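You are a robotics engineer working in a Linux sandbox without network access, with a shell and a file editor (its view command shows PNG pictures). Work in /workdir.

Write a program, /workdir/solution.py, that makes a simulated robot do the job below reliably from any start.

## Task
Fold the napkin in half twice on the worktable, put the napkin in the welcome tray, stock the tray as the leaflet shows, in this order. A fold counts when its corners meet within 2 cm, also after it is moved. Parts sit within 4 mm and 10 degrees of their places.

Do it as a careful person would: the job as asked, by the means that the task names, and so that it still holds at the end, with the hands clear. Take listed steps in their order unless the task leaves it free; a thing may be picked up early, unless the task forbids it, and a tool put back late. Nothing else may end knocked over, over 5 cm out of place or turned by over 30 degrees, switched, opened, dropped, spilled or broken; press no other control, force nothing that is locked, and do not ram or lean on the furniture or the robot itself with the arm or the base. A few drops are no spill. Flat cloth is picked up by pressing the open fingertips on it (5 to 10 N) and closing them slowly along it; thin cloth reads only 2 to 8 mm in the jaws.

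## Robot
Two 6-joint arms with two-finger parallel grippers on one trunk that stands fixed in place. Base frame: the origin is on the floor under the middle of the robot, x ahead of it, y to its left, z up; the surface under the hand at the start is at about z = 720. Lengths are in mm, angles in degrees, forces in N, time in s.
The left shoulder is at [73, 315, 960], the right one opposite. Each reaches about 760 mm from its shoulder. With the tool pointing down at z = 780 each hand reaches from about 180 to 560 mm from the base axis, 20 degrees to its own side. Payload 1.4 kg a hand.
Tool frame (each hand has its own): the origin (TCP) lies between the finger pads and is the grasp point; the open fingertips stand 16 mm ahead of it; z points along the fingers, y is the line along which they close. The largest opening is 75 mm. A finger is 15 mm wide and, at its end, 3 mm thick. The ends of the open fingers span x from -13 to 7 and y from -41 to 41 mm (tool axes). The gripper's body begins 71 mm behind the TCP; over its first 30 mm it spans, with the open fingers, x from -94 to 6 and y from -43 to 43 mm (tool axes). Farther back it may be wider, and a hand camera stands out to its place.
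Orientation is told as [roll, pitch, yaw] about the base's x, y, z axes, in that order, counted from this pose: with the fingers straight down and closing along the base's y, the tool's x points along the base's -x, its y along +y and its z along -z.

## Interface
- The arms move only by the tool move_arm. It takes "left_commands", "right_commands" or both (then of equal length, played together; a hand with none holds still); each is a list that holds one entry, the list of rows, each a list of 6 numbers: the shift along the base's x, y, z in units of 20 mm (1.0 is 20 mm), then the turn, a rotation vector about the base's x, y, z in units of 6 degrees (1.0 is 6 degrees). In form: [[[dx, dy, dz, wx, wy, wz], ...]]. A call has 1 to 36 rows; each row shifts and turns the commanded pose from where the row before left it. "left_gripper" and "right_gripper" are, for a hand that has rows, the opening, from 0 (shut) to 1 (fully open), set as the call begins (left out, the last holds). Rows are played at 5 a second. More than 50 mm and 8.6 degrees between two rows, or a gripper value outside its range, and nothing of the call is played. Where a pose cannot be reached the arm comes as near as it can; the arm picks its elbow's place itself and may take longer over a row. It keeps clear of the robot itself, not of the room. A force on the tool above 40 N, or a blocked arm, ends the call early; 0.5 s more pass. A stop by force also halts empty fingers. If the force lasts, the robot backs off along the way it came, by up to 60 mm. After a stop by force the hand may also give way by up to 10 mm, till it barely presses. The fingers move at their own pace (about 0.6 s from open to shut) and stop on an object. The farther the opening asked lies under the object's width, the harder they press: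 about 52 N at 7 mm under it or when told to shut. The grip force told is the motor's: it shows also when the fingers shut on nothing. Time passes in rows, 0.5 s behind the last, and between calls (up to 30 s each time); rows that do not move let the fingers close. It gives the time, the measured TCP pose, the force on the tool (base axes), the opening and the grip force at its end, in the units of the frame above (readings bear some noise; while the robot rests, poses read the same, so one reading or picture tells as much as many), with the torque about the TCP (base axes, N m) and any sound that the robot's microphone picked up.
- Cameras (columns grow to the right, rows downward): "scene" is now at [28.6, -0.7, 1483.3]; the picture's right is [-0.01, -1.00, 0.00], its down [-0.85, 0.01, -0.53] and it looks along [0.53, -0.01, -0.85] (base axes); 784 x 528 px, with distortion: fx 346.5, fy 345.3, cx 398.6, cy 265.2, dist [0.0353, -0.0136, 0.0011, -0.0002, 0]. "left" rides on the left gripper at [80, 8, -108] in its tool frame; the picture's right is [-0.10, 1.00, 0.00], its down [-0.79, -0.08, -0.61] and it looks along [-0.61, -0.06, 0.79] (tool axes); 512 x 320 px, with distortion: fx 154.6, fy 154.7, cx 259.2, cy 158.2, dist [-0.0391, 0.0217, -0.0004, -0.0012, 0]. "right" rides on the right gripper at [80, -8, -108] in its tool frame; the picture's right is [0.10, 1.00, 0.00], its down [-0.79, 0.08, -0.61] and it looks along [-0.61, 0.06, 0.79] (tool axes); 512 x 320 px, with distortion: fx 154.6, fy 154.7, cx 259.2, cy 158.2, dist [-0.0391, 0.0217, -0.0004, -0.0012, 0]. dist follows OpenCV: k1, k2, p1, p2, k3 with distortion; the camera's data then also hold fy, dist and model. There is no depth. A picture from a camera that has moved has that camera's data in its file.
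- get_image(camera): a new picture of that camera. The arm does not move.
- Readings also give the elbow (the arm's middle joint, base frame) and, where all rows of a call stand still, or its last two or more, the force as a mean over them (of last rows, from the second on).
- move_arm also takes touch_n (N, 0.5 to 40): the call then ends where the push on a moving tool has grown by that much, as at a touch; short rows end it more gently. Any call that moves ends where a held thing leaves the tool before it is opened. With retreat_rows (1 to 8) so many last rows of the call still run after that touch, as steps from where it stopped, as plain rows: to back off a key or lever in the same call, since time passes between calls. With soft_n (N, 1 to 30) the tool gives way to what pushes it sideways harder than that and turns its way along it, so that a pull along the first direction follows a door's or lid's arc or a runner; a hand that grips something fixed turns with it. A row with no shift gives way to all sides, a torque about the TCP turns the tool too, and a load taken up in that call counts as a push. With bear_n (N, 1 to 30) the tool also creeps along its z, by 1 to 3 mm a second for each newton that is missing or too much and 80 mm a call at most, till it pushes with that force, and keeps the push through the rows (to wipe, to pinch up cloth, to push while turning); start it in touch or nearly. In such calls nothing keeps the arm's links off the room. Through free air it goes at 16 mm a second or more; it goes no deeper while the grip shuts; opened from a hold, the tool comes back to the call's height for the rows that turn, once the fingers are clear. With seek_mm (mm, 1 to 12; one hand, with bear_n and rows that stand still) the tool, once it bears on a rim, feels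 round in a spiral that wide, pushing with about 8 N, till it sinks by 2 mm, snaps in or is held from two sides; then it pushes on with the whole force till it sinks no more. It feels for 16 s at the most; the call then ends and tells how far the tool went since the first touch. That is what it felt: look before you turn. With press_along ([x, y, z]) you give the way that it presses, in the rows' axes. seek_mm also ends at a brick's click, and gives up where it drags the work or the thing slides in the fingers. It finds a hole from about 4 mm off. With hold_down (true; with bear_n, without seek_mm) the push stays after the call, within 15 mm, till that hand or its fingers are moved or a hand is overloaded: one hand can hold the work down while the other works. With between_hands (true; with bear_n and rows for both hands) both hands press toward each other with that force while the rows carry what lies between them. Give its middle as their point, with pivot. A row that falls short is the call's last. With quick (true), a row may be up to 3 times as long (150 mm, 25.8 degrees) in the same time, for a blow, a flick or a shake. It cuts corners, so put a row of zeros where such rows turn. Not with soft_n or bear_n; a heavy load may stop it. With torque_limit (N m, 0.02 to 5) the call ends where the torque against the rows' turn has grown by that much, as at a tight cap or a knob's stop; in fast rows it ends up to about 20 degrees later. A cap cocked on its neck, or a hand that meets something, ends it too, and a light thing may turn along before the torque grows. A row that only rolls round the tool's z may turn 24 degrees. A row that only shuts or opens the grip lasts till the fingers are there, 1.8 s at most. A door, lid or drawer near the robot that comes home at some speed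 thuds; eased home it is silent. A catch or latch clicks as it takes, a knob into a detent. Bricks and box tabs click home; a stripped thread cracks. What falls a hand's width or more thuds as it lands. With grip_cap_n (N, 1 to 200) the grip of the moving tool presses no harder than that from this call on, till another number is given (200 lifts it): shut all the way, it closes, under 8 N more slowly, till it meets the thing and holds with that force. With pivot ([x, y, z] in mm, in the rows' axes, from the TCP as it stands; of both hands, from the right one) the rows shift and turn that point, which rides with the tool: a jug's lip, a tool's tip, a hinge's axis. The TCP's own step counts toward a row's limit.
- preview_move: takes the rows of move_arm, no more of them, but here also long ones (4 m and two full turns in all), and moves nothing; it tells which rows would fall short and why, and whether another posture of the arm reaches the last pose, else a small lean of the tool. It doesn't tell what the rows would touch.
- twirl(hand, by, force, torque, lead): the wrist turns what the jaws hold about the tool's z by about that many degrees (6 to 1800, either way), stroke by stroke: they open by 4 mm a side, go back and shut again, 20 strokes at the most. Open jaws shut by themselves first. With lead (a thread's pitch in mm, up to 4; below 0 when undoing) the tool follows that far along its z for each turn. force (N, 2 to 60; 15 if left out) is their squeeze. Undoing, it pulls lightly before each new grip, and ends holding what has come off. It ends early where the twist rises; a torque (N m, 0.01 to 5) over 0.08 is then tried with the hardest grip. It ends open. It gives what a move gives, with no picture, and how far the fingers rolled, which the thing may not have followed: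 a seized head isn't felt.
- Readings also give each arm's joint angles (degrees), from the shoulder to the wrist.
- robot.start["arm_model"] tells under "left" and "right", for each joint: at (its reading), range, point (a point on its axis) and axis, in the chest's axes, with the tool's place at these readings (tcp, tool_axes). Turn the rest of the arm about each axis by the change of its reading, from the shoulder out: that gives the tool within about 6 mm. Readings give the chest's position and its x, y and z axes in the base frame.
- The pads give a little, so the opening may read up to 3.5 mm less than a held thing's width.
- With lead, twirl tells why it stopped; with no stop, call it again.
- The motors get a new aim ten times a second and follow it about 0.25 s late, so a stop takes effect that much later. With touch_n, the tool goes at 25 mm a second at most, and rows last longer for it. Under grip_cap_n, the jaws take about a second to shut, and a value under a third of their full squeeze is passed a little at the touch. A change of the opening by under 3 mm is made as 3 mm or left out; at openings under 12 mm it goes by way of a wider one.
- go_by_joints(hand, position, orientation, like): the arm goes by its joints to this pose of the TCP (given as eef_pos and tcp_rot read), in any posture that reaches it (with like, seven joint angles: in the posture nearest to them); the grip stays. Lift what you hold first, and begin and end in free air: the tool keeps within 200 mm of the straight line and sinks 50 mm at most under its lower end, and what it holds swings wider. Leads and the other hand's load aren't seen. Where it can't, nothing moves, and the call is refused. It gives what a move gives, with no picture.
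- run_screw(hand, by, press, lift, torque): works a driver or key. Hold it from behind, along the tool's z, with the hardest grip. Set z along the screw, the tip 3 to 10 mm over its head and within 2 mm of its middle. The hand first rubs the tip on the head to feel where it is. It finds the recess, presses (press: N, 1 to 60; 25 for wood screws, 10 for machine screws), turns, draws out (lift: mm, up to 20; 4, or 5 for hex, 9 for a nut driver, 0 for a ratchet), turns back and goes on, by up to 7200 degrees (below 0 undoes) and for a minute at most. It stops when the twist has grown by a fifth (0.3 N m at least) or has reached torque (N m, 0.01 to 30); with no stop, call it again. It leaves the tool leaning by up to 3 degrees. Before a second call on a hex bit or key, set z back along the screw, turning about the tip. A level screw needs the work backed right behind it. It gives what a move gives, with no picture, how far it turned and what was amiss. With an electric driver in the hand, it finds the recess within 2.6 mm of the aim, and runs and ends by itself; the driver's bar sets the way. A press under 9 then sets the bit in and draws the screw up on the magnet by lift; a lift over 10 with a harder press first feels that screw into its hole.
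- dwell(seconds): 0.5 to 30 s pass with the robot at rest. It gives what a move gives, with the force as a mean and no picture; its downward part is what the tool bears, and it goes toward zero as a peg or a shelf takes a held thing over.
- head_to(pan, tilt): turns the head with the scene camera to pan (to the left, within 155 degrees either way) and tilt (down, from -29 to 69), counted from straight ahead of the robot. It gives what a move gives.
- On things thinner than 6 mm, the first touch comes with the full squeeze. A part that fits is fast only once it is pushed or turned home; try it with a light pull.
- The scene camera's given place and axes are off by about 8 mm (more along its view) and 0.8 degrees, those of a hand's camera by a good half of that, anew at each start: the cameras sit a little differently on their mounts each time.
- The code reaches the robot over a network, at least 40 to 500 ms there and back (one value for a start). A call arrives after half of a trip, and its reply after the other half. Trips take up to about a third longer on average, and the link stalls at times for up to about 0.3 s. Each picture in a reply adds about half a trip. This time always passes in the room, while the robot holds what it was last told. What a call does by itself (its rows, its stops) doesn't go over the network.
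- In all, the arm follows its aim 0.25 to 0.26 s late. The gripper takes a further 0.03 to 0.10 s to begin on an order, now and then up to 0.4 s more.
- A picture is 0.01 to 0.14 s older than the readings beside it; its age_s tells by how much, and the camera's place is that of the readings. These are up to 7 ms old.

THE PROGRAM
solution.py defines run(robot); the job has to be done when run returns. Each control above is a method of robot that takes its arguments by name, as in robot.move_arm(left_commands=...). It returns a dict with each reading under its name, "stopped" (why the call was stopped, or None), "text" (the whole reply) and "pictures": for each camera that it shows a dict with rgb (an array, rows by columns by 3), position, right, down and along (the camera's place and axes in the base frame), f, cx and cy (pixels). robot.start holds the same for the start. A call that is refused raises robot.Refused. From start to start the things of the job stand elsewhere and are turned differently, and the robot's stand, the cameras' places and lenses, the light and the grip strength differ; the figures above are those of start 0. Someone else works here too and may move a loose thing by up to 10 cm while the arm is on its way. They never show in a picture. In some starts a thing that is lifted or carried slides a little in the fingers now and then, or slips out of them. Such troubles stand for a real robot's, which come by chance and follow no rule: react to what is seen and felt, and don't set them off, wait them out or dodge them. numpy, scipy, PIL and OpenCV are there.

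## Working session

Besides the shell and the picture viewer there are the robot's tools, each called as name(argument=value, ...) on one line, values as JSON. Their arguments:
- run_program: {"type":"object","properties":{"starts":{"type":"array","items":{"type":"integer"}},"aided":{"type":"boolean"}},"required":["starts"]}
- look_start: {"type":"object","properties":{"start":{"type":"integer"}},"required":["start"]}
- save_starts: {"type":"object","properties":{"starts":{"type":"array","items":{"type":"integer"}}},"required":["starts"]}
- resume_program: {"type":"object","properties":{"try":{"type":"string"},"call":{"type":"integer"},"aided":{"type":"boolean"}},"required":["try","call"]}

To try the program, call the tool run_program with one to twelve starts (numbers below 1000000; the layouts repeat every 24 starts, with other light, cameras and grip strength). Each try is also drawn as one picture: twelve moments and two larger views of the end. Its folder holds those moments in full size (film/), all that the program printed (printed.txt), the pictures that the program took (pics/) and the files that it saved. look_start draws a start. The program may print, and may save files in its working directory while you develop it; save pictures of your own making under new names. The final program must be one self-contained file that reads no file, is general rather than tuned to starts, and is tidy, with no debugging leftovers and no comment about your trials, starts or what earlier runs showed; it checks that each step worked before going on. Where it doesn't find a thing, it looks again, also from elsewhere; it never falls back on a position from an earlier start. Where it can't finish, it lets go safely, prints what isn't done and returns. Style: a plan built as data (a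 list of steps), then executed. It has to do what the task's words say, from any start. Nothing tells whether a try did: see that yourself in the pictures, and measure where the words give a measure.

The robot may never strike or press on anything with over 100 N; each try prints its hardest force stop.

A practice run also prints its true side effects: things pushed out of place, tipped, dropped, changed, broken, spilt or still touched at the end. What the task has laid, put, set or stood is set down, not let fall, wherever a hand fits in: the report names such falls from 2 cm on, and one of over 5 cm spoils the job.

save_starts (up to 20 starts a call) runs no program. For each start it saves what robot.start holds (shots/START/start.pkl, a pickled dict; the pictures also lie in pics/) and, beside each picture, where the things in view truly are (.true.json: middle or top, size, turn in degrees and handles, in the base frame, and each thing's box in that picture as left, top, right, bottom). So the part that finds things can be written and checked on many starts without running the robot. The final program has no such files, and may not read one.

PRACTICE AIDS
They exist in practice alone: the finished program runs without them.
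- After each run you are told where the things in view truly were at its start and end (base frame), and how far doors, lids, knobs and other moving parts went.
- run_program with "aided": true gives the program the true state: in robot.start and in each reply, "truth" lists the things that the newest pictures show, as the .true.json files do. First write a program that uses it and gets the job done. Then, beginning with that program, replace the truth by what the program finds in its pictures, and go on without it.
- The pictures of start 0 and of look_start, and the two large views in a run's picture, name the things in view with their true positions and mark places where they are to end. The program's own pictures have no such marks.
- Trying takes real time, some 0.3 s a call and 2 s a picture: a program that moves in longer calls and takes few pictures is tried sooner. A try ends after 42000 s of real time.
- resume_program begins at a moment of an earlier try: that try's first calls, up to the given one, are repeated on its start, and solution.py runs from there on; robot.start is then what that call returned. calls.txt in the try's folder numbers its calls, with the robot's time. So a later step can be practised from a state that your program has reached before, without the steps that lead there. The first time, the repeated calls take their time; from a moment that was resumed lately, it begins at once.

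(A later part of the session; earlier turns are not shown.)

```bash
cd /workdir/dev; cat src/m_napkin.py | cut -c1-220
```

```text
# ---------------------------------------------------------------- handling the napkin

HALF = NAPKIN / 2
RIDGE_INSET = 17.0
P = dict(op1=44, f1=8, cap=8, low=14, roll1=20, roll2=20, ahead2=210, fs=10, reach=95, insf=16, insc=14, opf=72, opc=44, ff=20, fc=10, out=0.6)


@dataclass
class Pinch:
    """Where the fingertips meet the cloth, and the hand's yaw, opening and lean there."""
    point: np.ndarray
    yaw: float
    opening: float = 50.0
    lean: float = 0.0
    cost: float = 0.0
    press: float = 8.0
    squeeze: float = 60.0

    @property
    def pose(self):
        return by_nib(self.point, tool(self.yaw, self.lean))


@dataclass
class Lay:
    """A planned lift of the napkin through the stops of `rise`, and its way down through the points of `slope`.

    A stop gives, for each hand, the point of its nib and its orientation. `across` points from the right hand to the left.
    """
    pinches: dict
    rise: list
    across: np.ndarray
    widest: float
    slope: list
    rolls: tuple = (0,) * 12

    def stop(self, middle, span, roll=0.0):
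        return {arm: (middle + arm.side * span / 2 * self.across, turn(np.radians(roll) * Y) @ R) for arm, (_, R) in self.rise[-1].items()}

    def descent(self, span):
        return [self.stop(point, span, roll) for point, roll in zip(self.slope, self.rolls)]


class ClothWork(Worker):
    """Pinching, hanging and laying cloth."""

    grips = ()
    failures = ()

    def see_cloth(self):
        self.observe()
        self.free = ~hidden(1e6 * Z, self.table, self.things()) & ~grow(hidden(1e6 * Z, self.table, [self.tray.hull]), 4)
        return first([self.cloth], 'the napkin is not seen')

    def is_free(self, middle, way, long, wide, spare=4):
        d = (self.table.points[::3, ::3] - middle) @ np.array([way, np.cross(Z, way)]).T
        inside = (np.abs(d) < [long / 2, wide / 2]).all(-1)
        return (inside & ~self.free[::3, ::3]).sum() < spare

    def pinch_options(self, arm, wish, spread, leans):
        """Pinches like the wished one that an arm can make with both fingertips on the table, each with the arm's shape."""
        options, out = [], bearing(wish.point - arm.chain.base)
        for change, flip in itertools.product(range(-spread, spread + 1, 10), (0, 180)):
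            yaw, last = out + wrap(wish.yaw + change + flip - out), None
            for lean in sorted(leans, key=abs) if abs(yaw - out) < (90 if spread > 20 else 130) else []:
                if spread > 20 and last is not None and lean < last + 15:
                    continue
                cost = (change / (5 + spread / 4)) ** 2 + (lean / 35) ** 2 + (lean / 36) ** 6 + (abs(yaw - out) / 100) ** 4
                pinch = replace(wish, yaw=yaw, lean=lean, cost=cost)
                q = arm.joints(shifted(pinch.pose, -8 * Z), margin=9)
                if q is not None and clearance(arm.shape(q, wish.opening), self.solids()) > 5 and self.can_rise(arm, pinch.pose):
                    last = lean
                    options.append((pinch, arm.shape(q, wish.opening)))
        return options

    def can_rise(self, arm, pose):
        try:
            return all(self.leaned(arm, nib_of(pose) + by * Z, pose[1], 7.0) for by in (70, 170))
        except Trouble:
            return False

    def choose_pinches(self, wishes, spread, leans=range(-25, 41, 5)):
        """The best pinches like the wished ones that the hands can make together."""
        if sum(arm.side * wish.point[1] for arm, wish in wishes.items()) < -40 and len(wishes) > 1:
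            return None
        options = [self.pinch_options(arm, wish, spread, leans) for arm, wish in wishes.items()]
        best, least = None, np.inf
        for choice in sorted(itertools.product(*options), key=lambda c: sum(pinch.cost for pinch, _ in c)):
            pinches, shapes = zip(*choice)
            cost = sum(pinch.cost for pinch in pinches)
            if cost > least:
                break
            gap = gap_between(*shapes) if len(shapes) > 1 else np.inf
            cost += 0.2 * max(ARM_GAP + 12 - gap, 0)
            if gap > ARM_GAP and cost < least:
                best, least = dict(zip(wishes, pinches)), cost
        return best

    def holding(self, stop, margins=(11.0,)):
        """Poses for a stop, leaned as reach and room need it."""
        for margin, gap, least in itertools.product(margins, (ARM_GAP + 10, ARM_GAP), (-30, 10, 20, 30, 40)):
            try:
                poses = {arm: self.leaned(arm, point, R, margin, least, margin, 4.0) for arm, (point, R) in stop.items()}
            except Trouble:
                continue
            if self.gap(poses, 5) > gap - 11 + margin:
                return poses
        raise Trouble('the hands cannot hold the napkin there')

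    def carry(self, stops, **options):
        poses = [self.holding(stop, (11.0, 7.0, 3.0)) for stop in stops]
        self.body.move({arm: [p[arm] for p in poses] for arm in stops[0]}, **options)

    def approach(self, pinches):
        """Brings open fingertips to just above the cloth. Returns the poses in which they will touch it."""
        self.travel({arm: self.raised(arm, pinch.pose, 70) for arm, pinch in pinches.items()},
                    {arm: pinch.opening for arm, pinch in pinches.items()})
        for arm in pinches:
            self.look(arm)
        poses = {arm: self.leaned(arm, pinch.point, pinch.pose[1], 6.0) for arm, pinch in pinches.items()}
        hover = {arm: shifted(pose, 12 * Z) for arm, pose in poses.items()}
        self.body.move({arm: [pose] for arm, pose in hover.items()}, pace=18)
        self.body.settle(hover, within=1.2, rounds=3, degrees=1.0)
        return poses

    def pinch(self, pinches, lift=25.0):
        """Presses open fingertips on the cloth, shuts them and lifts. A light press takes the upper layer, a firm one all."""
        poses, like = self.approach(pinches), next(iter(pinches.values()))
        self.body.move({arm: [shifted(pose, -2 * Z)] for arm, pose in poses.items()}, pace=8, rest=3, push={arm: -pinch.press * (Z + P['out'] * flat(poses[arm][1][:, 2])) for arm, pinch in pinches.items()}, pressing=True
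        HOOK('pressed', poses)
        for _ in range(2):
            if not self.body.grip({arm: 0 for arm in poses}, rows=int(4 + max(arm.opening for arm in poses) / 6), grip_cap_n=like.squeeze)['stopped']:
                break
        HOOK('shut')
        self.body.move({arm: [self.raised(arm, pose, lift)] for arm, pose in poses.items()}, pace=15)
        HOOK('lifted')
        self.check_held(poses)

    @staticmethod
    def holds_cloth(arm):
        return 0.3 < arm.opening < 24 and arm.squeeze > 1

    def check_held(self, arms):
        if not all(map(self.holds_cloth, arms)):
            raise Trouble('the napkin is not in the fingers')

    def let_go(self, arms, opening=30):
        if arms:
            self.grips = [nib_of(arm.pose) for arm in arms]
            self.body.grip({arm: max(opening, arm.opening) for arm in arms}, rows=3)
            self.body.move({arm: [self.raised(arm, arm.pose, 35), self.raised(arm, shifted(arm.pose, 20 * arm.side * Y), 70)]
                            for arm in arms}, pace=20, rest=0)

    def stretch(self, lay):
        """Moves the hands apart till the cloth between them is taut. Returns how far apart they are."""
        def span():
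            return (nib_of(self.left.pose) - nib_of(self.right.pose)) @ lay.across

        top = np.mean([point for point, _ in lay.rise[-1].values()], axis=0)
        while span() < lay.widest - 6:
            before, step = span(), min(lay.widest / 8, lay.widest - span())
            self.carry([lay.stop(top, before + step)], pace=10, pressing=True)
            self.check_held(self.arms)
            if span() < before + 0.5 * step:
                break
        return span()

    def plan_lay(self, pinches, slope, across, widest=0.0, follow=None, rolls=(0,) * 12):
        """How to lift the napkin and draw it down a slope, with the hands abreast along `across`.

        The hands turn by the share `follow` of the cloth's turn; without it they turn as suits their reach.
        """
        middle = np.mean([pinch.point for pinch in pinches.values()], axis=0)
        top = at_height((middle + slope[0]) / 2, slope[0][2])
        line = sum(arm.side * (pinch.point - middle) for arm, pinch in pinches.items())
        spin = wrap(bearing(across) - bearing(line)) if widest else 0.0
        span = widest and np.clip(0.95 * norm(line), min(160, widest - 8), widest - 8)
        for share in (follow,) if follow else (1.0, 0.6, 0.2):
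            rise = [{} for _ in range(4)]
            for arm, pinch in pinches.items():
                yaw, lean = pinch.yaw + share * spin, pinch.lean
                if not follow:
                    yaw, lean = -arm.side * share * np.clip(-arm.side * (pinch.yaw + spin), -35, 110), 0
                for stop, t, up in zip(rise, (0.1, 0.4, 0.7, 1), (0.45, 0.75, 0.9, 1)):
                    aside = arm.side * (norm(line) + t * (span - norm(line))) / 2 * heading(bearing(line) + t * spin)
                    stop[arm] = (middle + (top - middle) * [t, t, up] + aside,
                                 tool(pinch.yaw + t * (yaw - pinch.yaw), pinch.lean + t * (lean - pinch.lean)))
            lay = Lay(pinches, rise, heading(bearing(line) + spin), widest, slope, rolls)
            try:
                for stop in [stop for apart in {span, widest} for stop in lay.descent(apart)[::-1] + [lay.stop(top, apart)]] + rise:
                    self.holding(stop)
                for a, b in itertools.pairwise(lay.descent(span)):
                    self.holding({arm: blend(a[arm], b[arm], 0.5) for arm in a}, (7.0,))
                return lay
            except Trouble:
                continue
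        return None

    def lay(self, lay):
        """Takes hold of the napkin, hangs it and lays it down again."""
        HOOK('plan', lay.pinches)
        arms = list(lay.pinches)
        try:
            self.pinch(lay.pinches)
            self.carry(lay.rise, pace=28)
            self.check_held(arms)
            span = self.stretch(lay) - lay.widest / 80 if lay.widest else 0
            self.carry(lay.descent(span)[:1], pace=22, rest=3, loaded=True)
            self.check_held(arms)
            HOOK('hang')
            self.carry(lay.descent(span)[1:], pace=18, loaded=True)
            HOOK('down')
            self.failures = ()
        except Trouble:
            self.failures += (lay.pinches,)
            self.sink([arm for arm in arms if self.holds_cloth(arm)])
            raise
        finally:
            self.let_go([arm for arm in arms if arm.opening < 20 or nib_of(arm.pose)[2] < TABLE_Z + 40])

    def sink(self, arms):
        """Takes hands that still hold cloth down to the middle of the free table, if they can get there."""
        try:
            if arms and max(nib_of(arm.pose)[2] for arm in arms) > TABLE_Z + 45:
                place, middle = self.free_places()[0], np.mean([nib_of(arm.pose) for arm in arms], axis=0)
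                self.carry([{arm: (at_height(place + nib_of(arm.pose) - middle, z), arm.pose[1]) for arm in arms}
                            for z in (middle[2], TABLE_Z + 20)], pace=25, loaded=True)
        except Trouble:
            pass

    def free_places(self):
        """Middles of free patches of table for the open napkin, the roomiest and handiest first."""
        wish, found = np.array([self.table.low[0] + 168, 0, TABLE_Z]), []
        taken = np.pad(~self.free, 1, constant_values=True).astype(np.float32)
        for spare in (120, 100, 80, 60, 40, 20, 0, -20, -40):
            cells = ((NAPKIN + np.array([spare, min(spare, 30)])) / CELL).astype(int)
            blocked = cv2.boxFilter(taken, -1, tuple(cells), normalize=False, borderType=cv2.BORDER_REPLICATE)[1:-1, 1:-1]
            places = self.table.points[blocked < 25]
            if len(places):
                cost = np.linalg.norm((places - wish) * [3, 1, 1], axis=1) - spare - min(spare, 40)
                found.append((cost.min(), places[cost.argmin()]))
        if not found:
            raise Trouble('there is no room for the napkin on the table')
        return [place for _, place in sorted(found, key=lambda f: f[0])]


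class NapkinWork(ClothWork):
    """Spreading and folding the napkin."""

    def long_slope(self, end, way, length):
        """A slope that starts as far back as there is room."""
        room = end[0] - max(self.table.low[0] - 45, 185) if way[0] > 0 else self.table.low[0] + 345 - end[0]
        start = end - way * min(room / abs(way[0]), 1.4 * length)
        return [start + (length + 60) * Z, start + (length + 15) * Z, (start + end) / 2 + (length / 2 + 10) * Z, end + 5 * Z]

    def was_held(self, bend):
        return any(norm(flat(bend.point - grip)) < 80 for grip in self.grips)

    def two_hand_spreads(self, cloth):
        """Lays that take the napkin by the ends of a hem and draw it out with that hem in front."""
        choices = []
        for merit, start, end in cloth.hems()[:8] if cloth.area > 0.3 * NAPKIN ** 2 else cloth.far_sides():
            if min(start.hold[0][0], end.hold[0][0]) > self.table.low[0] + 15:
                merit -= 250 * (self.was_held(start) and self.was_held(end))
                for side, bends in ((1, (end, start)), (-1, (start, end))):
                    spin = abs(wrap(90 * side - bearing(end.point - start.point)))
                    if spin < 125:
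                        choices.append((merit - np.interp(cloth.area / NAPKIN ** 2, [0.5, 0.8], [0.2, 1.2]) * spin - 10 * side, side, bends))
        for _, side, bends in sorted(choices, key=lambda choice: -choice[0])[:14]:
            wishes = {arm: Pinch(*bend.hold) for arm, bend in zip(self.arms, bends)}
            pinches = self.is_new(wishes) and self.choose_pinches(wishes, 80)
            for place in self.free_places()[:3] if pinches else []:
                end = place + side * (HALF - 8) * X
                if side > 0 and self.dips()[0] > 0:
                    yield self.plan_lay(pinches, self.over_edge(end, NAPKIN - 14, 130), Y, NAPKIN - 8)
                yield self.plan_lay(pinches, self.long_slope(end, side * X, NAPKIN - 14), Y, NAPKIN - 8)

    def is_new(self, wishes):
        """Whether these pinches differ from those that have failed since the napkin last moved."""
        return not any(failed.keys() == wishes.keys() and all(norm(failed[arm].point - wish.point) < 12 for arm, wish in wishes.items())
                       for failed in self.failures)

    def one_hand_spreads(self, cloth):
        """Lays that take the napkin by a sharp tip and draw it out along the diagonal."""
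        bends = [bend for bend in cloth.bends() if bend.hold[0][0] > self.table.low[0] + 15]
        for bend in sorted(bends, key=lambda bend: bend.angle - 60 * cloth.squareness(bend) + 80 * self.was_held(bend))[:4]:
            for arm in sorted(self.arms, key=lambda arm: -arm.side * bend.point[1]):
                wishes = {arm: Pinch(*bend.hold)}
                pinches = self.is_new(wishes) and self.choose_pinches(wishes, 80)
                way = heading(45 * arm.side)
                for place in self.free_places()[:3] if pinches else []:
                    yield self.plan_lay(pinches, self.long_slope(place + 160 * way, way, 1.15 * NAPKIN), Y)

    def spread_once(self, cloth, one_hand=False):
        """Takes some of the folds out of the napkin by hanging it."""
        two, one = self.two_hand_spreads(cloth), self.one_hand_spreads(cloth)
        self.lay(first(itertools.chain(one, two) if one_hand else itertools.chain(two, one), 'the napkin offers no place to take it by'))

    def in_order(self, cloth):
        """The napkin's corners, counter-clockwise, with the side that was last held between the second and the third."""
        corners = cloth.corners()
        k = np.linalg.norm((corners + np.roll(corners, -1, axis=0)) / 2 - np.mean(self.grips, axis=0), axis=1).argmin()
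        return np.roll(corners, 1 - k, axis=0)

    def lies_open(self, cloth):
        a, b, c, d = self.in_order(cloth)
        return (cloth.area > 0.9 * NAPKIN ** 2 and abs(norm(a - d) - NAPKIN) < 10 and min(norm(b - a), norm(c - d)) > NAPKIN - 22
                and abs(unit(b - a + c - d)[0]) > 0.85)

    def over_edge(self, end, hanging, dip):
        """The way for hanging cloth down in front of the table and then over the edge, which strokes it flat."""
        near = self.table.low[0]
        x = max(near - 55, 204)
        return [np.array([x, end[1], TABLE_Z + z]) for x, z in
                ((x, hanging + 45), (x, hanging - dip), (near + 25, 0.6 * (hanging - dip)), (end[0] - 40, 16), (end[0], 6))]

    def dips(self):
        """How far hanging cloth may be let down in front of the table."""
        return (60, -15) if self.table.low[0] > 245 else (-15,)

    def abreast(self, wishes, leans):
        return self.choose_pinches(dict(zip(self.arms, sorted(wishes, key=lambda wish: -wish.point[1]))), 0, leans)

    def lanes(self, wide, long):
        """Middles of free lanes from the table's near edge: roomy ones near the robot's middle first."""
        x, found = self.table.low[0] + long / 2 + 8, []
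        for spare, y in itertools.product((60, 30, 10, -10), sorted(range(-220, 221, 5), key=abs)):
            if all(abs(y - other) >= 20 for other in found) and self.is_free(np.array([x, y, TABLE_Z]), X, long, wide + spare):
                found.append(y)
        return found

    def folds(self, pinches, wide, ahead, roll):
        """Lays that take cloth by its middle line, so that its halves hang side by side."""
        for dip, y, far in itertools.product(self.dips(), self.lanes(wide, ahead), (ahead, 175)) if pinches else ():
            way = self.over_edge(np.array([self.table.low[0] + far, y, TABLE_Z]), HALF - 10, dip)
            widest = norm(pinches[self.left].point - pinches[self.right].point) + 10
            for rolls in ((0, 0, 0, roll, roll), (30, 35, 30, roll, roll), (30, 35, 30, 20, 20)):
                yield self.plan_lay(pinches, way, Y, widest, 1.0, rolls)

    def swivels(self, middle, closed):
        """Ways for both hands to turn the strip under their fingertips, so that one end points at the robot."""
        choices = []
        for angle, way, x, y in itertools.product((60, 75, 90), (1, -1), range(165, 211, 15), range(-140, 141, 20)):
            place, spin = np.array([self.table.low[0] + x, y, TABLE_Z]), wrap(way * angle - bearing(closed))
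            choices.append((norm(place - middle) + 3 * (90 - angle) + 0.5 * abs(spin) + 0.5 * abs(y) + x, place, spin, way))
        for spare, (_, place, spin, way) in itertools.product((12, -10, -30), sorted(choices, key=lambda choice: choice[0])):
            stops = [(middle + t * (place - middle), bearing(closed) + t * spin) for t in np.linspace(0, 1, 7)]
            stops[-1] = place, stops[-1][1] + 5 * np.sign(spin)
            if all(self.is_free(point, heading(yaw), HALF + spare, NAPKIN + spare) for point, yaw in stops[:1:-1]):
                across = HALF / 2 * heading(bearing(closed) + spin)
                if self.abreast(self.across_strip(place + across, place - across), range(20, 46, 5)):
                    yield self.presses(stops)

    def presses(self, stops):
        """The hands' ways for moving the strip through stops of its middle and its heading."""
        ways = {}
        for arm in self.arms:
            points = [point + arm.side * (P['reach'] + 0.5 * k) * heading(yaw + 90) for k, (point, yaw) in enumerate(stops)]
            start = bearing(points[3] - arm.chain.base) - stops[3][1]
            for lean in (0, 10, 20, 30, 40):
                way = [Pinch(point, start + yaw, 20, lean) for point, (_, yaw) in zip(points, stops)]
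                if all(self.can_press(arm, pinch) for pinch in way[::-1]):
                    ways[arm] = way
                    break
            else:
                return None
        apart = all(self.gap({arm: way[k].pose for arm, way in ways.items()}, 20) > ARM_GAP for k in range(len(stops)))
        return ways if apart else None

    def can_press(self, arm, pinch):
        q = arm.joints(shifted(pinch.pose, -8 * Z), margin=9)
        return q is not None and clearance(arm.shape(q, pinch.opening), self.solids()) > 5

    def swivel(self, cloth):
        a, b, c, d = self.in_order(cloth)
        ways = first(self.swivels(cloth.middle, np.cross(unit(c - b + d - a), Z)), 'there is no room to turn the napkin')
        HOOK('plan', {arm: way[0] for arm, way in ways.items()})
        poses = self.approach({arm: way[0] for arm, way in ways.items()})
        self.body.move({arm: [pose] for arm, pose in poses.items()}, pace=8, rest=3, push={arm: -P['fs'] * Z for arm in ways}, pressing=True)
        self.body.move({arm: [pinch.pose for pinch in way[1:]] for arm, way in ways.items()}, pace=14, bear=-P['fs'] * Z)
        self.let_go(self.arms, 20)
        way = ways[self.left]
        self.grips = [np.mean(self.grips, axis=0) + turn(np.radians(way[-1].yaw - way[0].yaw) * Z) @ ((b + c) / 2 - cloth.middle)]

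    def fold_once(self, cloth):
        a, b, c, d = self.in_order(cloth)
        ends = cloth.on_border([a + HALF * unit(b - a), d + HALF * unit(c - d)], unit(b - a + c - d))
        HOOK('ends', ends)
        along = unit(ends[1] - ends[0])
        wishes = [Pinch(end + RIDGE_INSET * way, bearing(along), P['op1'], press=P['f1']) for end, way in zip(ends, (along, -along))]
        lays = (self.folds(self.abreast(wishes, range(least, 41, 5)), NAPKIN, 235, P['roll1']) for least in (10, 20, -25))
        self.lay(first(itertools.chain.from_iterable(lays), 'there is no room to fold the napkin'))

    @staticmethod
    def across_strip(closed, free):
        """Pinches that raise both layers of the strip between a point of its closed edge and one of its hems."""
        across = unit(free - closed)
        return [Pinch(closed + P['insc'] * across, bearing(across), P['opc'], press=P['fc']),
                Pinch(free - P['insf'] * across, bearing(across), P['opf'], press=P['ff'])]

    def fold_again(self, cloth):
        a, b, c, d = self.in_order(cloth)
        closed, free = cloth.on_border([(b + c) / 2, (a + d) / 2], unit(c - b + d - a))
        HOOK('note', ('snap', [round(norm(p - q), 1) for p, q in zip((closed, free), [(b + c) / 2, (a + d) / 2])]))
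        pinches = self.abreast(self.across_strip(closed, free), range(20, 46, 5))
        self.lay(first(self.folds(pinches, HALF, P['ahead2'], P['roll2']), 'there is no room to fold the napkin again'))

    def unfold_strip(self, cloth):
        """Takes the upper layer by its hem and draws the napkin out again."""
        a, b, c, d = self.in_order(cloth)
        inward = unit(b - a + c - d)
        for ends in sorted([(a, d), (d, a)], key=lambda ends: -ends[0][1]):
            along = unit(ends[1] - ends[0])
            side = np.sign(np.cross(along, inward)[2]) * -1
            pinches = self.choose_pinches({arm: Pinch(end + 24 * way + 28 * inward, bearing(along), 36)
                                           for arm, end, way in zip(self.arms, ends, (along, -along))}, 20)
            for place in self.free_places()[:3] if pinches else []:
                yield self.plan_lay(pinches, self.long_slope(place + side * (HALF - 8) * X, side * X, NAPKIN - 14), Y, NAPKIN - 8)

    def unfold_by(self, point):
        """Takes the upper layer at a point and hangs the napkin from there."""
        for arm in sorted(self.arms, key=lambda arm: -arm.side * point[1]):
            pinches = self.choose_pinches({arm: Pinch(point, 0, 34)}, 80)
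            way = heading(45 * arm.side)
            for place in self.free_places()[:3] if pinches else []:
                yield self.plan_lay(pinches, self.long_slope(place + 160 * way, way, 1.2 * NAPKIN), Y)

    def drag_way(self, pinch, middle, tray, way):
        """The stops that draw the folded napkin over the rim, so that it enters the tray along `way`."""
        start, end = pinch.point, tray.bed + 52 * way
        knee = tray.bed - min(190, 0.6 * norm(flat(tray.bed - start))) * way
        t = np.linspace(0, 1, 60)[:, None]
        curve = (1 - t) ** 3 * start + 3 * t * (1 - t) * knee + t ** 3 * end
        marks = np.r_[0, np.cumsum(np.linalg.norm(np.diff(curve, axis=0), axis=1))]
        stops, behind, yaw = [], middle, pinch.yaw
        for last, point in itertools.pairwise(resampled(curve, marks, np.linspace(0, marks[-1], int(marks[-1] / 30) + 2))):
            yaw += wrap(bearing(point - behind) - bearing(last - behind))
            behind = point - unit(flat(point - behind)) * 1.3 * norm(start - middle)
            near = Solid(tray.centre, tray.axes, np.r_[TRAY_HALF, 50]).distance(point)
            stops.append((at_height(point, np.interp(near, [25, 90], [RIM_Z + 14, TABLE_Z + P['low']])), yaw))
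        return stops + [(at_height(end + 6 * way, BED_Z + 8), yaw)]

    def put_in_tray(self, cloth, tray):
        """Takes the folded napkin by the middle of its last fold and draws it into the tray."""
        arm, (a, b, c, d) = self.right, self.in_order(cloth)
        along = unit(c - b)
        inward = np.cross(Z, along)
        wish = Pinch((b + c) / 2 + 8 * inward, bearing(along), 48, press=12, squeeze=P['cap'])
        choices = []
        for (pinch, _), k in itertools.product(self.pinch_options(arm, wish, 10, range(0, 41, 5)), range(4)):
            way = heading(tray.yaw + 90 * k)
            veer = abs(wrap(bearing(way) - bearing(tray.bed - pinch.point)))
            if veer < 75:
                choices.append((pinch.cost + (veer / 40) ** 2 + (wrap(bearing(way) - bearing(-inward)) / 70) ** 2, pinch, way))
        for _, pinch, way in sorted(choices, key=lambda choice: choice[0]):
            stops = self.drag_way(pinch, cloth.middle, tray, way)
            for follow, roll in itertools.product((1.0, 0.7), (20, 0)):
                plan = [{arm: (point, turn(np.radians(roll) * max(0, (i + 4 - len(stops)) / 3) * np.cross(Z, way))
                               @ tool(pinch.yaw + follow * (yaw - pinch.yaw), pinch.lean * max(1 - i / 4, 0)))}
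                        for i, (point, yaw) in enumerate(stops)]
                try:
                    for stop in plan:
                        self.holding(stop, (7.0,))
                except Trouble:
                    continue
                HOOK('plan', {arm: pinch})
                HOOK('note', ('drag', round(bearing(way)), follow, roll, round(stops[-1][1] - pinch.yaw)))
                try:
                    self.pinch({arm: pinch}, P['low'])
                    self.carry(plan[:len(plan) // 3], pace=14, loaded=True)
                    HOOK('hang')
                    self.carry(plan[len(plan) // 3:], pace=14, loaded=True)
                    HOOK('down')
                finally:
                    self.let_go([arm], 26)
                return
        raise Trouble('the tray is out of reach')

HOOK=lambda *a: None
```

```bash
cd /workdir/dev; cat src/c_arms.py | cut -c1-220
```

```text
# ---------------------------------------------------------------- the arms

FULL_OPENING = 75.0
TIP = 16.0
SHORT = 'a hand fell short of its way'
# A joint stops this far short of its command, held by friction.
SLACK = np.radians([0.33, 1.12, 0.88, 0.7, 0.56, 0.62])
# In small steps: how far it stops short after turning back, how far it slips on when it does not,
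# and the scatter of both.
SLACK_BACK = np.radians([0.24, 1.04, 0.82, 0.62, 0.55, 0.55])
SLIP = np.radians([0.02, 0.03, 0.17, 0.14, 0.08, 0.15])
SCATTER_BACK = np.radians([0.11, 0.33, 0.28, 0.2, 0.14, 0.16])
SCATTER_ON = np.radians([0.11, 0.15, 0.2, 0.2, 0.16, 0.15])
# How far a joint gives way, in radians for a newton millimetre.
GIVE = np.radians([0.72, 0.72, 0.72, 3.0, 3.2, 3.0]) / 1000
# The outlines of the two fingertips in the right hand's picture, in pixels from their apexes,
# and where such an apex is on the tool.
TIP_OUTLINES = [np.array([[-1, 4.3], [-3.2, 4.6], [-6.8, 8.1], [-17.2, 20], [-27.7, 28], [-1.1, 28], [-0.2, 20], [-0.2, 4.6]]),
                np.array([[1.3, 4.3], [-0.5, 4.6], [-1.8, 8.3], [-3.2, 12.3], [-3.6, 28], [23.3, 28], [15.3, 20], [3.1, 4.6]])]
TIP_APEXES = np.array([[8.4, -38.8, 17.8], [8.4, 38.8, 17.8]])
# Spheres (x, y, z, radius) in the tool's frame: a shut finger, and the rest of the hand with its camera.
FINGER = np.array([[x, r, z, r] for z, back, r in ((14, 2, 2), (7, -8, 2.3), (0, -14, 2.8), (-10, -22, 3.5), (-20, -29, 4.5),
                                                  (-32, -38, 6), (-46, -58, 8), (-60, -80, 11))
                   for x in np.linspace(back, 7 - r, int((7 - back) / (2 * r + 3)) + 2)])
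HAND = np.array([[x, y, -87, 17] for x in (-78, -44, -10) for y in (-28, 0, 28)]
                + [[-44, 0, -125, 40], [-66, 0, -166, 42], [-22, 0, -166, 42], [-44, 0, -205, 45]]
                + [[25, 0, -135, 12], [55, 0, -125, 12], [86, 0, -116, 21]])


def find_tip(image, outline, expected):
    """The pixel of a fingertip's apex, dark before a bright ground, and how well it matches."""
    apex = np.array([27 if outline[:, 0].mean() < 0 else 16, 4])
    shape = np.zeros((30 * 8, 44 * 8), np.uint8)
    cv2.fillPoly(shape, [np.round((outline + apex + 0.5) * 8 - 0.5).astype(np.int32)], 255)
    shape = blur(cv2.resize(shape, (44, 30), interpolation=cv2.INTER_AREA), 0.9)
    u, v = np.round(expected - apex - 14).astype(int)
    score = cv2.matchTemplate(-np.clip(image[v:v + 58, u:u + 72], 70, 160), shape, cv2.TM_CCOEFF_NORMED)
    _, top, _, at = cv2.minMaxLoc(cv2.resize(score, None, fx=10, fy=10, interpolation=cv2.INTER_CUBIC))
    return np.array([u, v]) + apex + (np.array(at) - 4.5) / 10, top


class Arm:
    """One arm: its readings, and what the pictures have taught about where it truly is."""

    def __init__(self, name, start):
        self.name, self.side = name, (1 if name == 'left' else -1)
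        self.chain = Chain(start['arm_model'][name], np.array(start['chest position']))
        self.update(start)
        self.lag = np.zeros(6)
        camera = View(start['pictures'][name])
        p, R = self.read
        self.camera = camera.placed(R.T @ (camera.p - p), R.T @ camera.R)
        self.mount = np.zeros(3)
        self.backdrops, self.tips = [], [(None, 0.0)] * 2
        self.fixes = []
        self.weights = None
        self.hold = None

    def update(self, reply):
        roll, pitch, yaw = reply[self.name + '_tcp_rot']
        self.read = np.array(reply[self.name + '_eef_pos'], float), tool(yaw, -pitch, roll)
        q = np.radians(reply[self.name + '_joint angles'])[JOINTS]
        exact = self.chain.solve(self.read, -3)
        self.q = exact if exact is not None and np.abs(exact - q).max() < 0.01 else q
        self.opening = reply[self.name + '_opening']
        self.squeeze = reply[self.name + '_finger_force']
        self.force = np.array(reply[self.name + '_contact_force'], float)

    def fit_mount(self, rgb):
        """Shifts the camera on the tool so that the open fingertips are where its pictures show them."""
        self.backdrops.append(rgb[..., 0].astype(np.float32))
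        images = self.backdrops[-1], np.percentile(self.backdrops, 85, axis=0).astype(np.float32)
        outlines = TIP_OUTLINES if self.side < 0 else [o * [-1, 1] for o in TIP_OUTLINES[::-1]]
        for i, expected in enumerate(self.camera.project(TIP_APEXES)):
            found = [find_tip(image, outlines[i], expected) for image in images]
            self.tips[i] = max(found + [self.tips[i]], key=lambda tip: tip[1])
        if self.tip_match > 0.8:
            tips = np.array([uv for uv, _ in self.tips])
            self.mount = least_squares(lambda m: np.r_[(self.camera.moved(m).project(TIP_APEXES) - tips).ravel() / 0.3, m / 5],
                                       np.zeros(3)).x
            self.weights = None

    @property
    def tip_match(self):
        return min(match for _, match in self.tips)

    def _features(self, pose):
        return np.concatenate([pose[0] / 220, pose[1][:, 2] / 0.9, pose[1][:, 0] / 2.0])

    def _plane(self, pose):
        return turn(np.radians(bearing(pose[0] - self.chain.base)) * Z)

    @staticmethod
    def _kernel(a, b):
        d = ((a[:, None] - b[None]) ** 2).sum(-1)
        parts = np.stack([np.ones_like(d), np.exp(-d / 2), np.exp(-d / 0.08)])
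        spread = np.array([[6, 7, 0.8]] * 3 + [np.radians([3.5, 1.0, 0.12])] * 3)
        return np.tensordot(spread ** 2, parts, 1)

    def _learn(self):
        """Gaussian-process regression of the true pose's offset from the read one."""
        fixes, offsets, noise = self.fixes[-80:], [], []
        for age, (read, seen, spread) in enumerate(fixes[::-1]):
            R = seen.R @ self.camera.R.T
            lever = -R @ (self.camera.p + self.mount)
            S = self._plane(read).T
            offsets.append(np.r_[S @ (seen.p + lever - read[0]), S @ turn_of(R @ read[1].T)])
            T = np.block([[S, S @ np.cross(np.eye(3), lever).T], [np.zeros((3, 3)), S]])
            stale = np.r_[[1.0] * 3, np.radians([0.15] * 3)] * min(age, 1)
            noise.append(np.diag(T @ spread @ T.T) * (1 if age else 0.3) + stale ** 2)
        self.places = np.array([self._features(read) for read, _, _ in fixes[::-1]])
        K = self._kernel(self.places, self.places)
        self.weights = np.array([np.linalg.solve(K[k] + np.diag(np.array(noise)[:, k]), np.array(offsets)[:, k])
                                 for k in range(6)])

    def _offset(self, read):
        if not self.fixes:
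            return np.zeros(3), np.eye(3)
        if self.weights is None:
            self._learn()
        e = (self._kernel(self._features(read)[None], self.places)[:, 0] * self.weights).sum(1)
        S = self._plane(read)
        return S @ e[:3], turn(S @ e[3:])

    def to_true(self, read):
        shift, spin = self._offset(read)
        return read[0] + shift, spin @ read[1]

    def to_read(self, pose):
        read = pose
        for _ in range(3):
            shift, spin = self._offset(read)
            read = pose[0] - shift, spin.T @ pose[1]
        return read

    @property
    def pose(self):
        return self.to_true(self.read)

    def joints(self, pose, margin=3.0):
        return self.chain.solve(self.to_read(pose), margin)

    def view_from(self, pose, view):
        return view.placed(pose[0] + pose[1] @ (self.camera.p + self.mount), pose[1] @ self.camera.R)

    def shape(self, q, opening):
        """Spheres that fill the hand and the forearm: their middles and radii."""
        read_p, read_R, P, A = self.chain.frames(q)
        p, R = self.to_true((read_p, read_R))
        fingers = FINGER + [0, opening / 2, 0, 0]
        hand = np.vstack([fingers, fingers * [1, -1, 1, 1], HAND])
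        bend = P[3] + 0.73 * turn(0.24 * A[2]) @ (P[2] - P[3])
        links = [*np.linspace(P[3], bend, 5), (bend + P[2]) / 2, P[2], P[4], P[4] + 30 * unit(P[4] - P[5])]
        return np.vstack([p + hand[:, :3] @ R.T, links]), np.r_[hand[:, 3], 45, 40, 40, 40, 50, 50, 50, 36, 36]

    def own_pixels(self):
        """Where the hand shows in its camera's picture."""
        camera, fingers = self.camera.moved(self.mount), FINGER + [0, self.opening / 2, 0, 0]
        mask = np.zeros(camera.rgb.shape[:2], np.uint8)
        for spheres in (fingers, fingers * [1, -1, 1, 1], HAND[:9]):
            points = spheres[:, None, :3] + spheres[:, None, 3:] * np.vstack([np.eye(3), -np.eye(3)])
            cv2.fillConvexPoly(mask, cv2.convexHull(np.round(camera.project(points.reshape(-1, 3))).astype(np.int32)), 1)
        return mask > 0

    def along_line(self, *poses):
        """The joints' track for straight moves through the poses."""
        track, a = [self.q], self.pose
        for b in poses:
            n = int(max(norm(b[0] - a[0]) / 20, angle_between(a[1], b[1]) / 6)) + 1
            for t in np.arange(1, n + 1) / n:
                q = self.joints(blend(a, b, t), 4.0 if t < 1 else 1.0)
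                if q is not None:
                    track.extend(np.linspace(track[-1], q, int(np.abs(q - track[-1]).max() / 0.2) + 2)[1:])
            if q is None:
                raise Trouble(f'the {self.name} hand cannot reach {b[0].round()}')
            a = b
        return np.array(track)

    def along_joints(self, *stops):
        """The joints' track for even turns through the given joint angles."""
        track = [self.q]
        for q in stops:
            track.extend(np.linspace(track[-1], q, int(np.abs(q - track[-1]).max() / 0.08) + 2)[1:])
        return np.array(track)

    def effort(self, track, pace):
        """For each point of a track, the rows that it takes to get there."""
        poses = [self.chain.pose(q) for q in track]
        steps = [max(norm(b[0] - a[0]) / pace, angle_between(a[1], b[1]) / min(6.0, 0.3 * pace), 1e-6)
                 for a, b in zip(poses, poses[1:])]
        return np.r_[0, np.cumsum(steps)]

    def commands(self, track, pressing, bear):
        """The joint commands that make the joints follow a track in spite of their friction, with the force `bear` on the way."""
        lead = self.lag if pressing else np.clip(self.lag - self.strain(track[0], bear), -1.35 * SLACK, 1.35 * SLACK)
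        held, commands = track[0].copy(), [track[0] + self.lag]
        for q in track[1:]:
            moving = np.abs(q - held) > np.radians(0.04)
            way = np.sign(q - held)
            lead = np.where(moving & (way * lead < 0.7 * SLACK), way * SLACK, lead)
            held = np.where(moving, q, held)
            commands.append(np.clip(q + lead + self.strain(q, bear), self.chain.low + 0.004, self.chain.high - 0.004))
        return np.array(commands)

    def strain(self, q, force):
        """How far the joint commands must lead for the tool to push with a force."""
        if force is None:
            return 0.0
        at, _, P, A = self.chain.frames(q)
        return GIVE * (np.cross(A, at - P) @ force)

    def fine_command(self, goal, stiffness):
        """The joint command for a last small correction. Only joints that do more good than harm take part."""
        p, R = self.to_read(goal)
        at, Rat, P, A = self.chain.frames(self.q)
        J = np.vstack([np.cross(A, at - P).T, A.T]) * stiffness[:, None]
        e = np.r_[p - at, turn_of(R @ Rat.T)] * stiffness
        choices = []
        for used in itertools.product((False, True), repeat=6):
            K = J * used
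            step = np.linalg.solve(K.T @ K + 300 * np.eye(6), K.T @ e)
            onward = step * self.lag > 0.6 * SLACK_BACK * np.abs(step)
            scatter = K * np.where(onward, SCATTER_ON, SCATTER_BACK)
            choices.append((norm(e - K @ step) ** 2 + 0.7 * (scatter ** 2).sum(), step, onward))
        _, step, onward = min(choices, key=lambda c: c[0])
        way = np.sign(step)
        back = way * (SLACK_BACK + 0.5 * np.clip(way * self.lag + SLACK_BACK, -0.006, 0.002))
        lead = np.where(onward, self.lag - way * np.minimum(SLIP, 0.5 * np.abs(step)), back)
        return self.q + step + np.where(step == 0, self.lag, lead)


def resampled(track, marks, at):
    return np.array([np.interp(at, marks, column) for column in track.T]).T


def rows_between(poses):
    return np.array([np.r_[(b[0] - a[0]) / 20, np.degrees(turn_of(b[1] @ a[1].T)) / 6] for a, b in zip(poses, poses[1:])])


class Body:
    """The robot: moves in true poses, and pictures with their true cameras."""

    def __init__(self, robot):
        self.robot = robot
        self.left, self.right = Arm('left', robot.start), Arm('right', robot.start)
        self.arms = (self.left, self.right)

    def call(self, control, **arguments):
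        try:
            reply = getattr(self.robot, control)(**arguments)
        except self.robot.Refused as refusal:
            raise Trouble(f'{control} was refused: {refusal}')
        if 'left_eef_pos' in reply:
            for arm in self.arms:
                arm.update(reply)
        return reply

    def picture(self, camera):
        return View(self.call('get_image', camera=camera)['pictures'][camera])

    def play(self, tracks, pace=35.0, rest=1, grips=None, push=None, bear=None, pressing=False, loaded=False, **options):
        """Plays joint tracks together, at about `pace` mm a row. Returns why they ended early, if they did.

        The forces in `push` are built up in the rows of `rest`. With `pressing` a push that the hands already exert is kept.
        `loaded` hands may be held back by what they touch.
        """
        efforts = {arm: arm.effort(track, pace) for arm, track in tracks.items()}
        n = int(np.ceil(1.2 * max(e[-1] for e in efforts.values())))
        t = np.linspace(0, 1, n + 1)
        t = np.r_[t - 0.1 * np.sin(2 * np.pi * t) * min(1, 6 / n), np.ones(rest)]
        paths = {arm: resampled(track, efforts[arm], t * efforts[arm][-1]) for arm, track in tracks.items()}
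        commands = {arm: arm.commands(path, pressing, bear) for arm, path in paths.items()}
        if push is not None:
            for arm, c in commands.items():
                c[-rest:] += np.linspace(0, 1, rest + 1)[1:, None] * arm.strain(tracks[arm][-1], push[arm])
        while True:
            rows = {arm: rows_between([arm.chain.pose(q) for q in c]) for arm, c in commands.items()}
            too_long = np.flatnonzero(np.any([(np.linalg.norm(r[:, :3], axis=1) > 2.4) | (np.linalg.norm(r[:, 3:], axis=1) > 1.4)
                                              for r in rows.values()], axis=0))
            if not len(too_long):
                break
            commands = {arm: np.insert(c, too_long + 1, (c[too_long] + c[too_long + 1]) / 2, axis=0) for arm, c in commands.items()}
        count = len(next(iter(rows.values())))
        for part in np.array_split(np.arange(count), (count + 35) // 36):
            arguments = {arm.name + '_commands': [r[part].tolist()] for arm, r in rows.items()}
            arguments.update({arm.name + '_gripper': float(np.clip(g / FULL_OPENING, 0, 1)) for arm, g in (grips or {}).items() if arm in tracks})
            reply = self.call('move_arm', **arguments, **options)
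            if reply['stopped'] or 'out of reach' in reply['text']:
                for arm in tracks:
                    arm.lag = np.zeros(6)
                return reply['stopped'] or SHORT
        for arm in tracks:
            arm.lag = commands[arm][-1] - arm.q
            if not pressing and not loaded and bear is None:
                steps = np.diff(paths[arm][max(n - 4, 0):n + 1], axis=0)
                last = steps.sum(0)
                sure = (np.abs(last) > np.radians(1.0)) & (np.abs(steps).sum(0) < 1.01 * np.abs(last))
                give = np.radians(0.3)
                middle, half = np.where(sure, np.sign(last) * SLACK, 0), np.where(sure, give, SLACK + give)
                arm.lag = np.clip(arm.lag, middle - half, middle + half)
        return None

    def follow(self, tracks, **options):
        """Plays joint tracks that have to run to about their end."""
        why = self.play(tracks, **options)
        if why and (why != SHORT or any(norm(arm.chain.pose(track[-1])[0] - arm.read[0]) > 25 for arm, track in tracks.items())):
            raise Trouble(why)

    def move(self, ways, **options):
        """Straight moves through poses, for one arm or both."""
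        self.follow({arm: arm.along_line(*poses) for arm, poses in ways.items()}, **options)

    def settle(self, goals, within=1.0, rounds=4, upright=0.5, degrees=1.5):
        """Small moves until the hands are at their goals. `upright` weighs errors in height."""
        stiffness = np.r_[1, 1, upright, [np.degrees(within / degrees)] * 3]
        for _ in range(rounds):
            errors = {arm: np.r_[goal[0] - arm.pose[0], turn_of(goal[1] @ arm.pose[1].T)] * stiffness
                      for arm, goal in goals.items()}
            commands = {arm: arm.fine_command(goals[arm], stiffness) for arm, e in errors.items()
                        if max(norm(e[:3]), norm(e[3:])) > within}
            arguments = {}
            for arm, command in commands.items():
                path = np.linspace(arm.q + arm.lag, command, 3)
                if np.abs(path[-1] - path[0]).max() > 1e-4:
                    rows = rows_between([arm.chain.pose(q) for q in path[[0, 1, 2, 2]]])
                    arguments[arm.name + '_commands'] = [rows.tolist()]
            if not arguments:
                return
            stopped = self.call('move_arm', **arguments)['stopped']
            for arm, command in commands.items():
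                arm.lag = np.zeros(6) if stopped else np.clip(command - arm.q, -2 * SLACK, 2 * SLACK)

    def grip(self, openings, rows=2, **options):
        arguments = {}
        for arm, opening in openings.items():
            arguments[arm.name + '_commands'] = [[[0.0] * 6] * rows]
            arguments[arm.name + '_gripper'] = float(np.clip(opening / FULL_OPENING, 0, 1))
        return self.call('move_arm', **arguments, **options)

    def bear_down(self, arm, force, rows, **options):
        """Lets a hand sink till it pushes with a force."""
        reply = self.call('move_arm', **{arm.name + '_commands': [[[0.0] * 6] * rows]}, bear_n=force, press_along=[0, 0, -1], **options)
        arm.lag = np.zeros(6)
        return reply

    def look(self, arm, table, covered):
        """A hand's picture with its true camera. Its match with the map teaches the arm where it is."""
        given = self.picture(arm.name)
        R = given.R @ arm.camera.R.T
        read = given.p - R @ arm.camera.p, R
        if arm.opening > FULL_OPENING - 0.5 and len(arm.backdrops) < 16:
            arm.fit_mount(given.rgb)
        guess = arm.view_from(arm.to_true(read), given)
        settled = len(arm.fixes) > 2
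        view, fit, spread = table.locate(guess, covered, not arm.fixes)
        if arm.fixes and fit < 0.6 and not settled:
            view, fit, spread = table.locate(guess, covered, True)
        close = norm(view.p - guess.p) < 25 and angle_between(view.R, guess.R) < 3
        self.last_fit = fit, view, guess, spread
        if fit > 0.62 and (close or not settled or fit > 0.8):
            arm.fixes.append((read, view, spread * (0.3 / (1.1 - fit)) ** -2))
            arm.weights = None
        return arm.view_from(arm.to_true(read), given)
```

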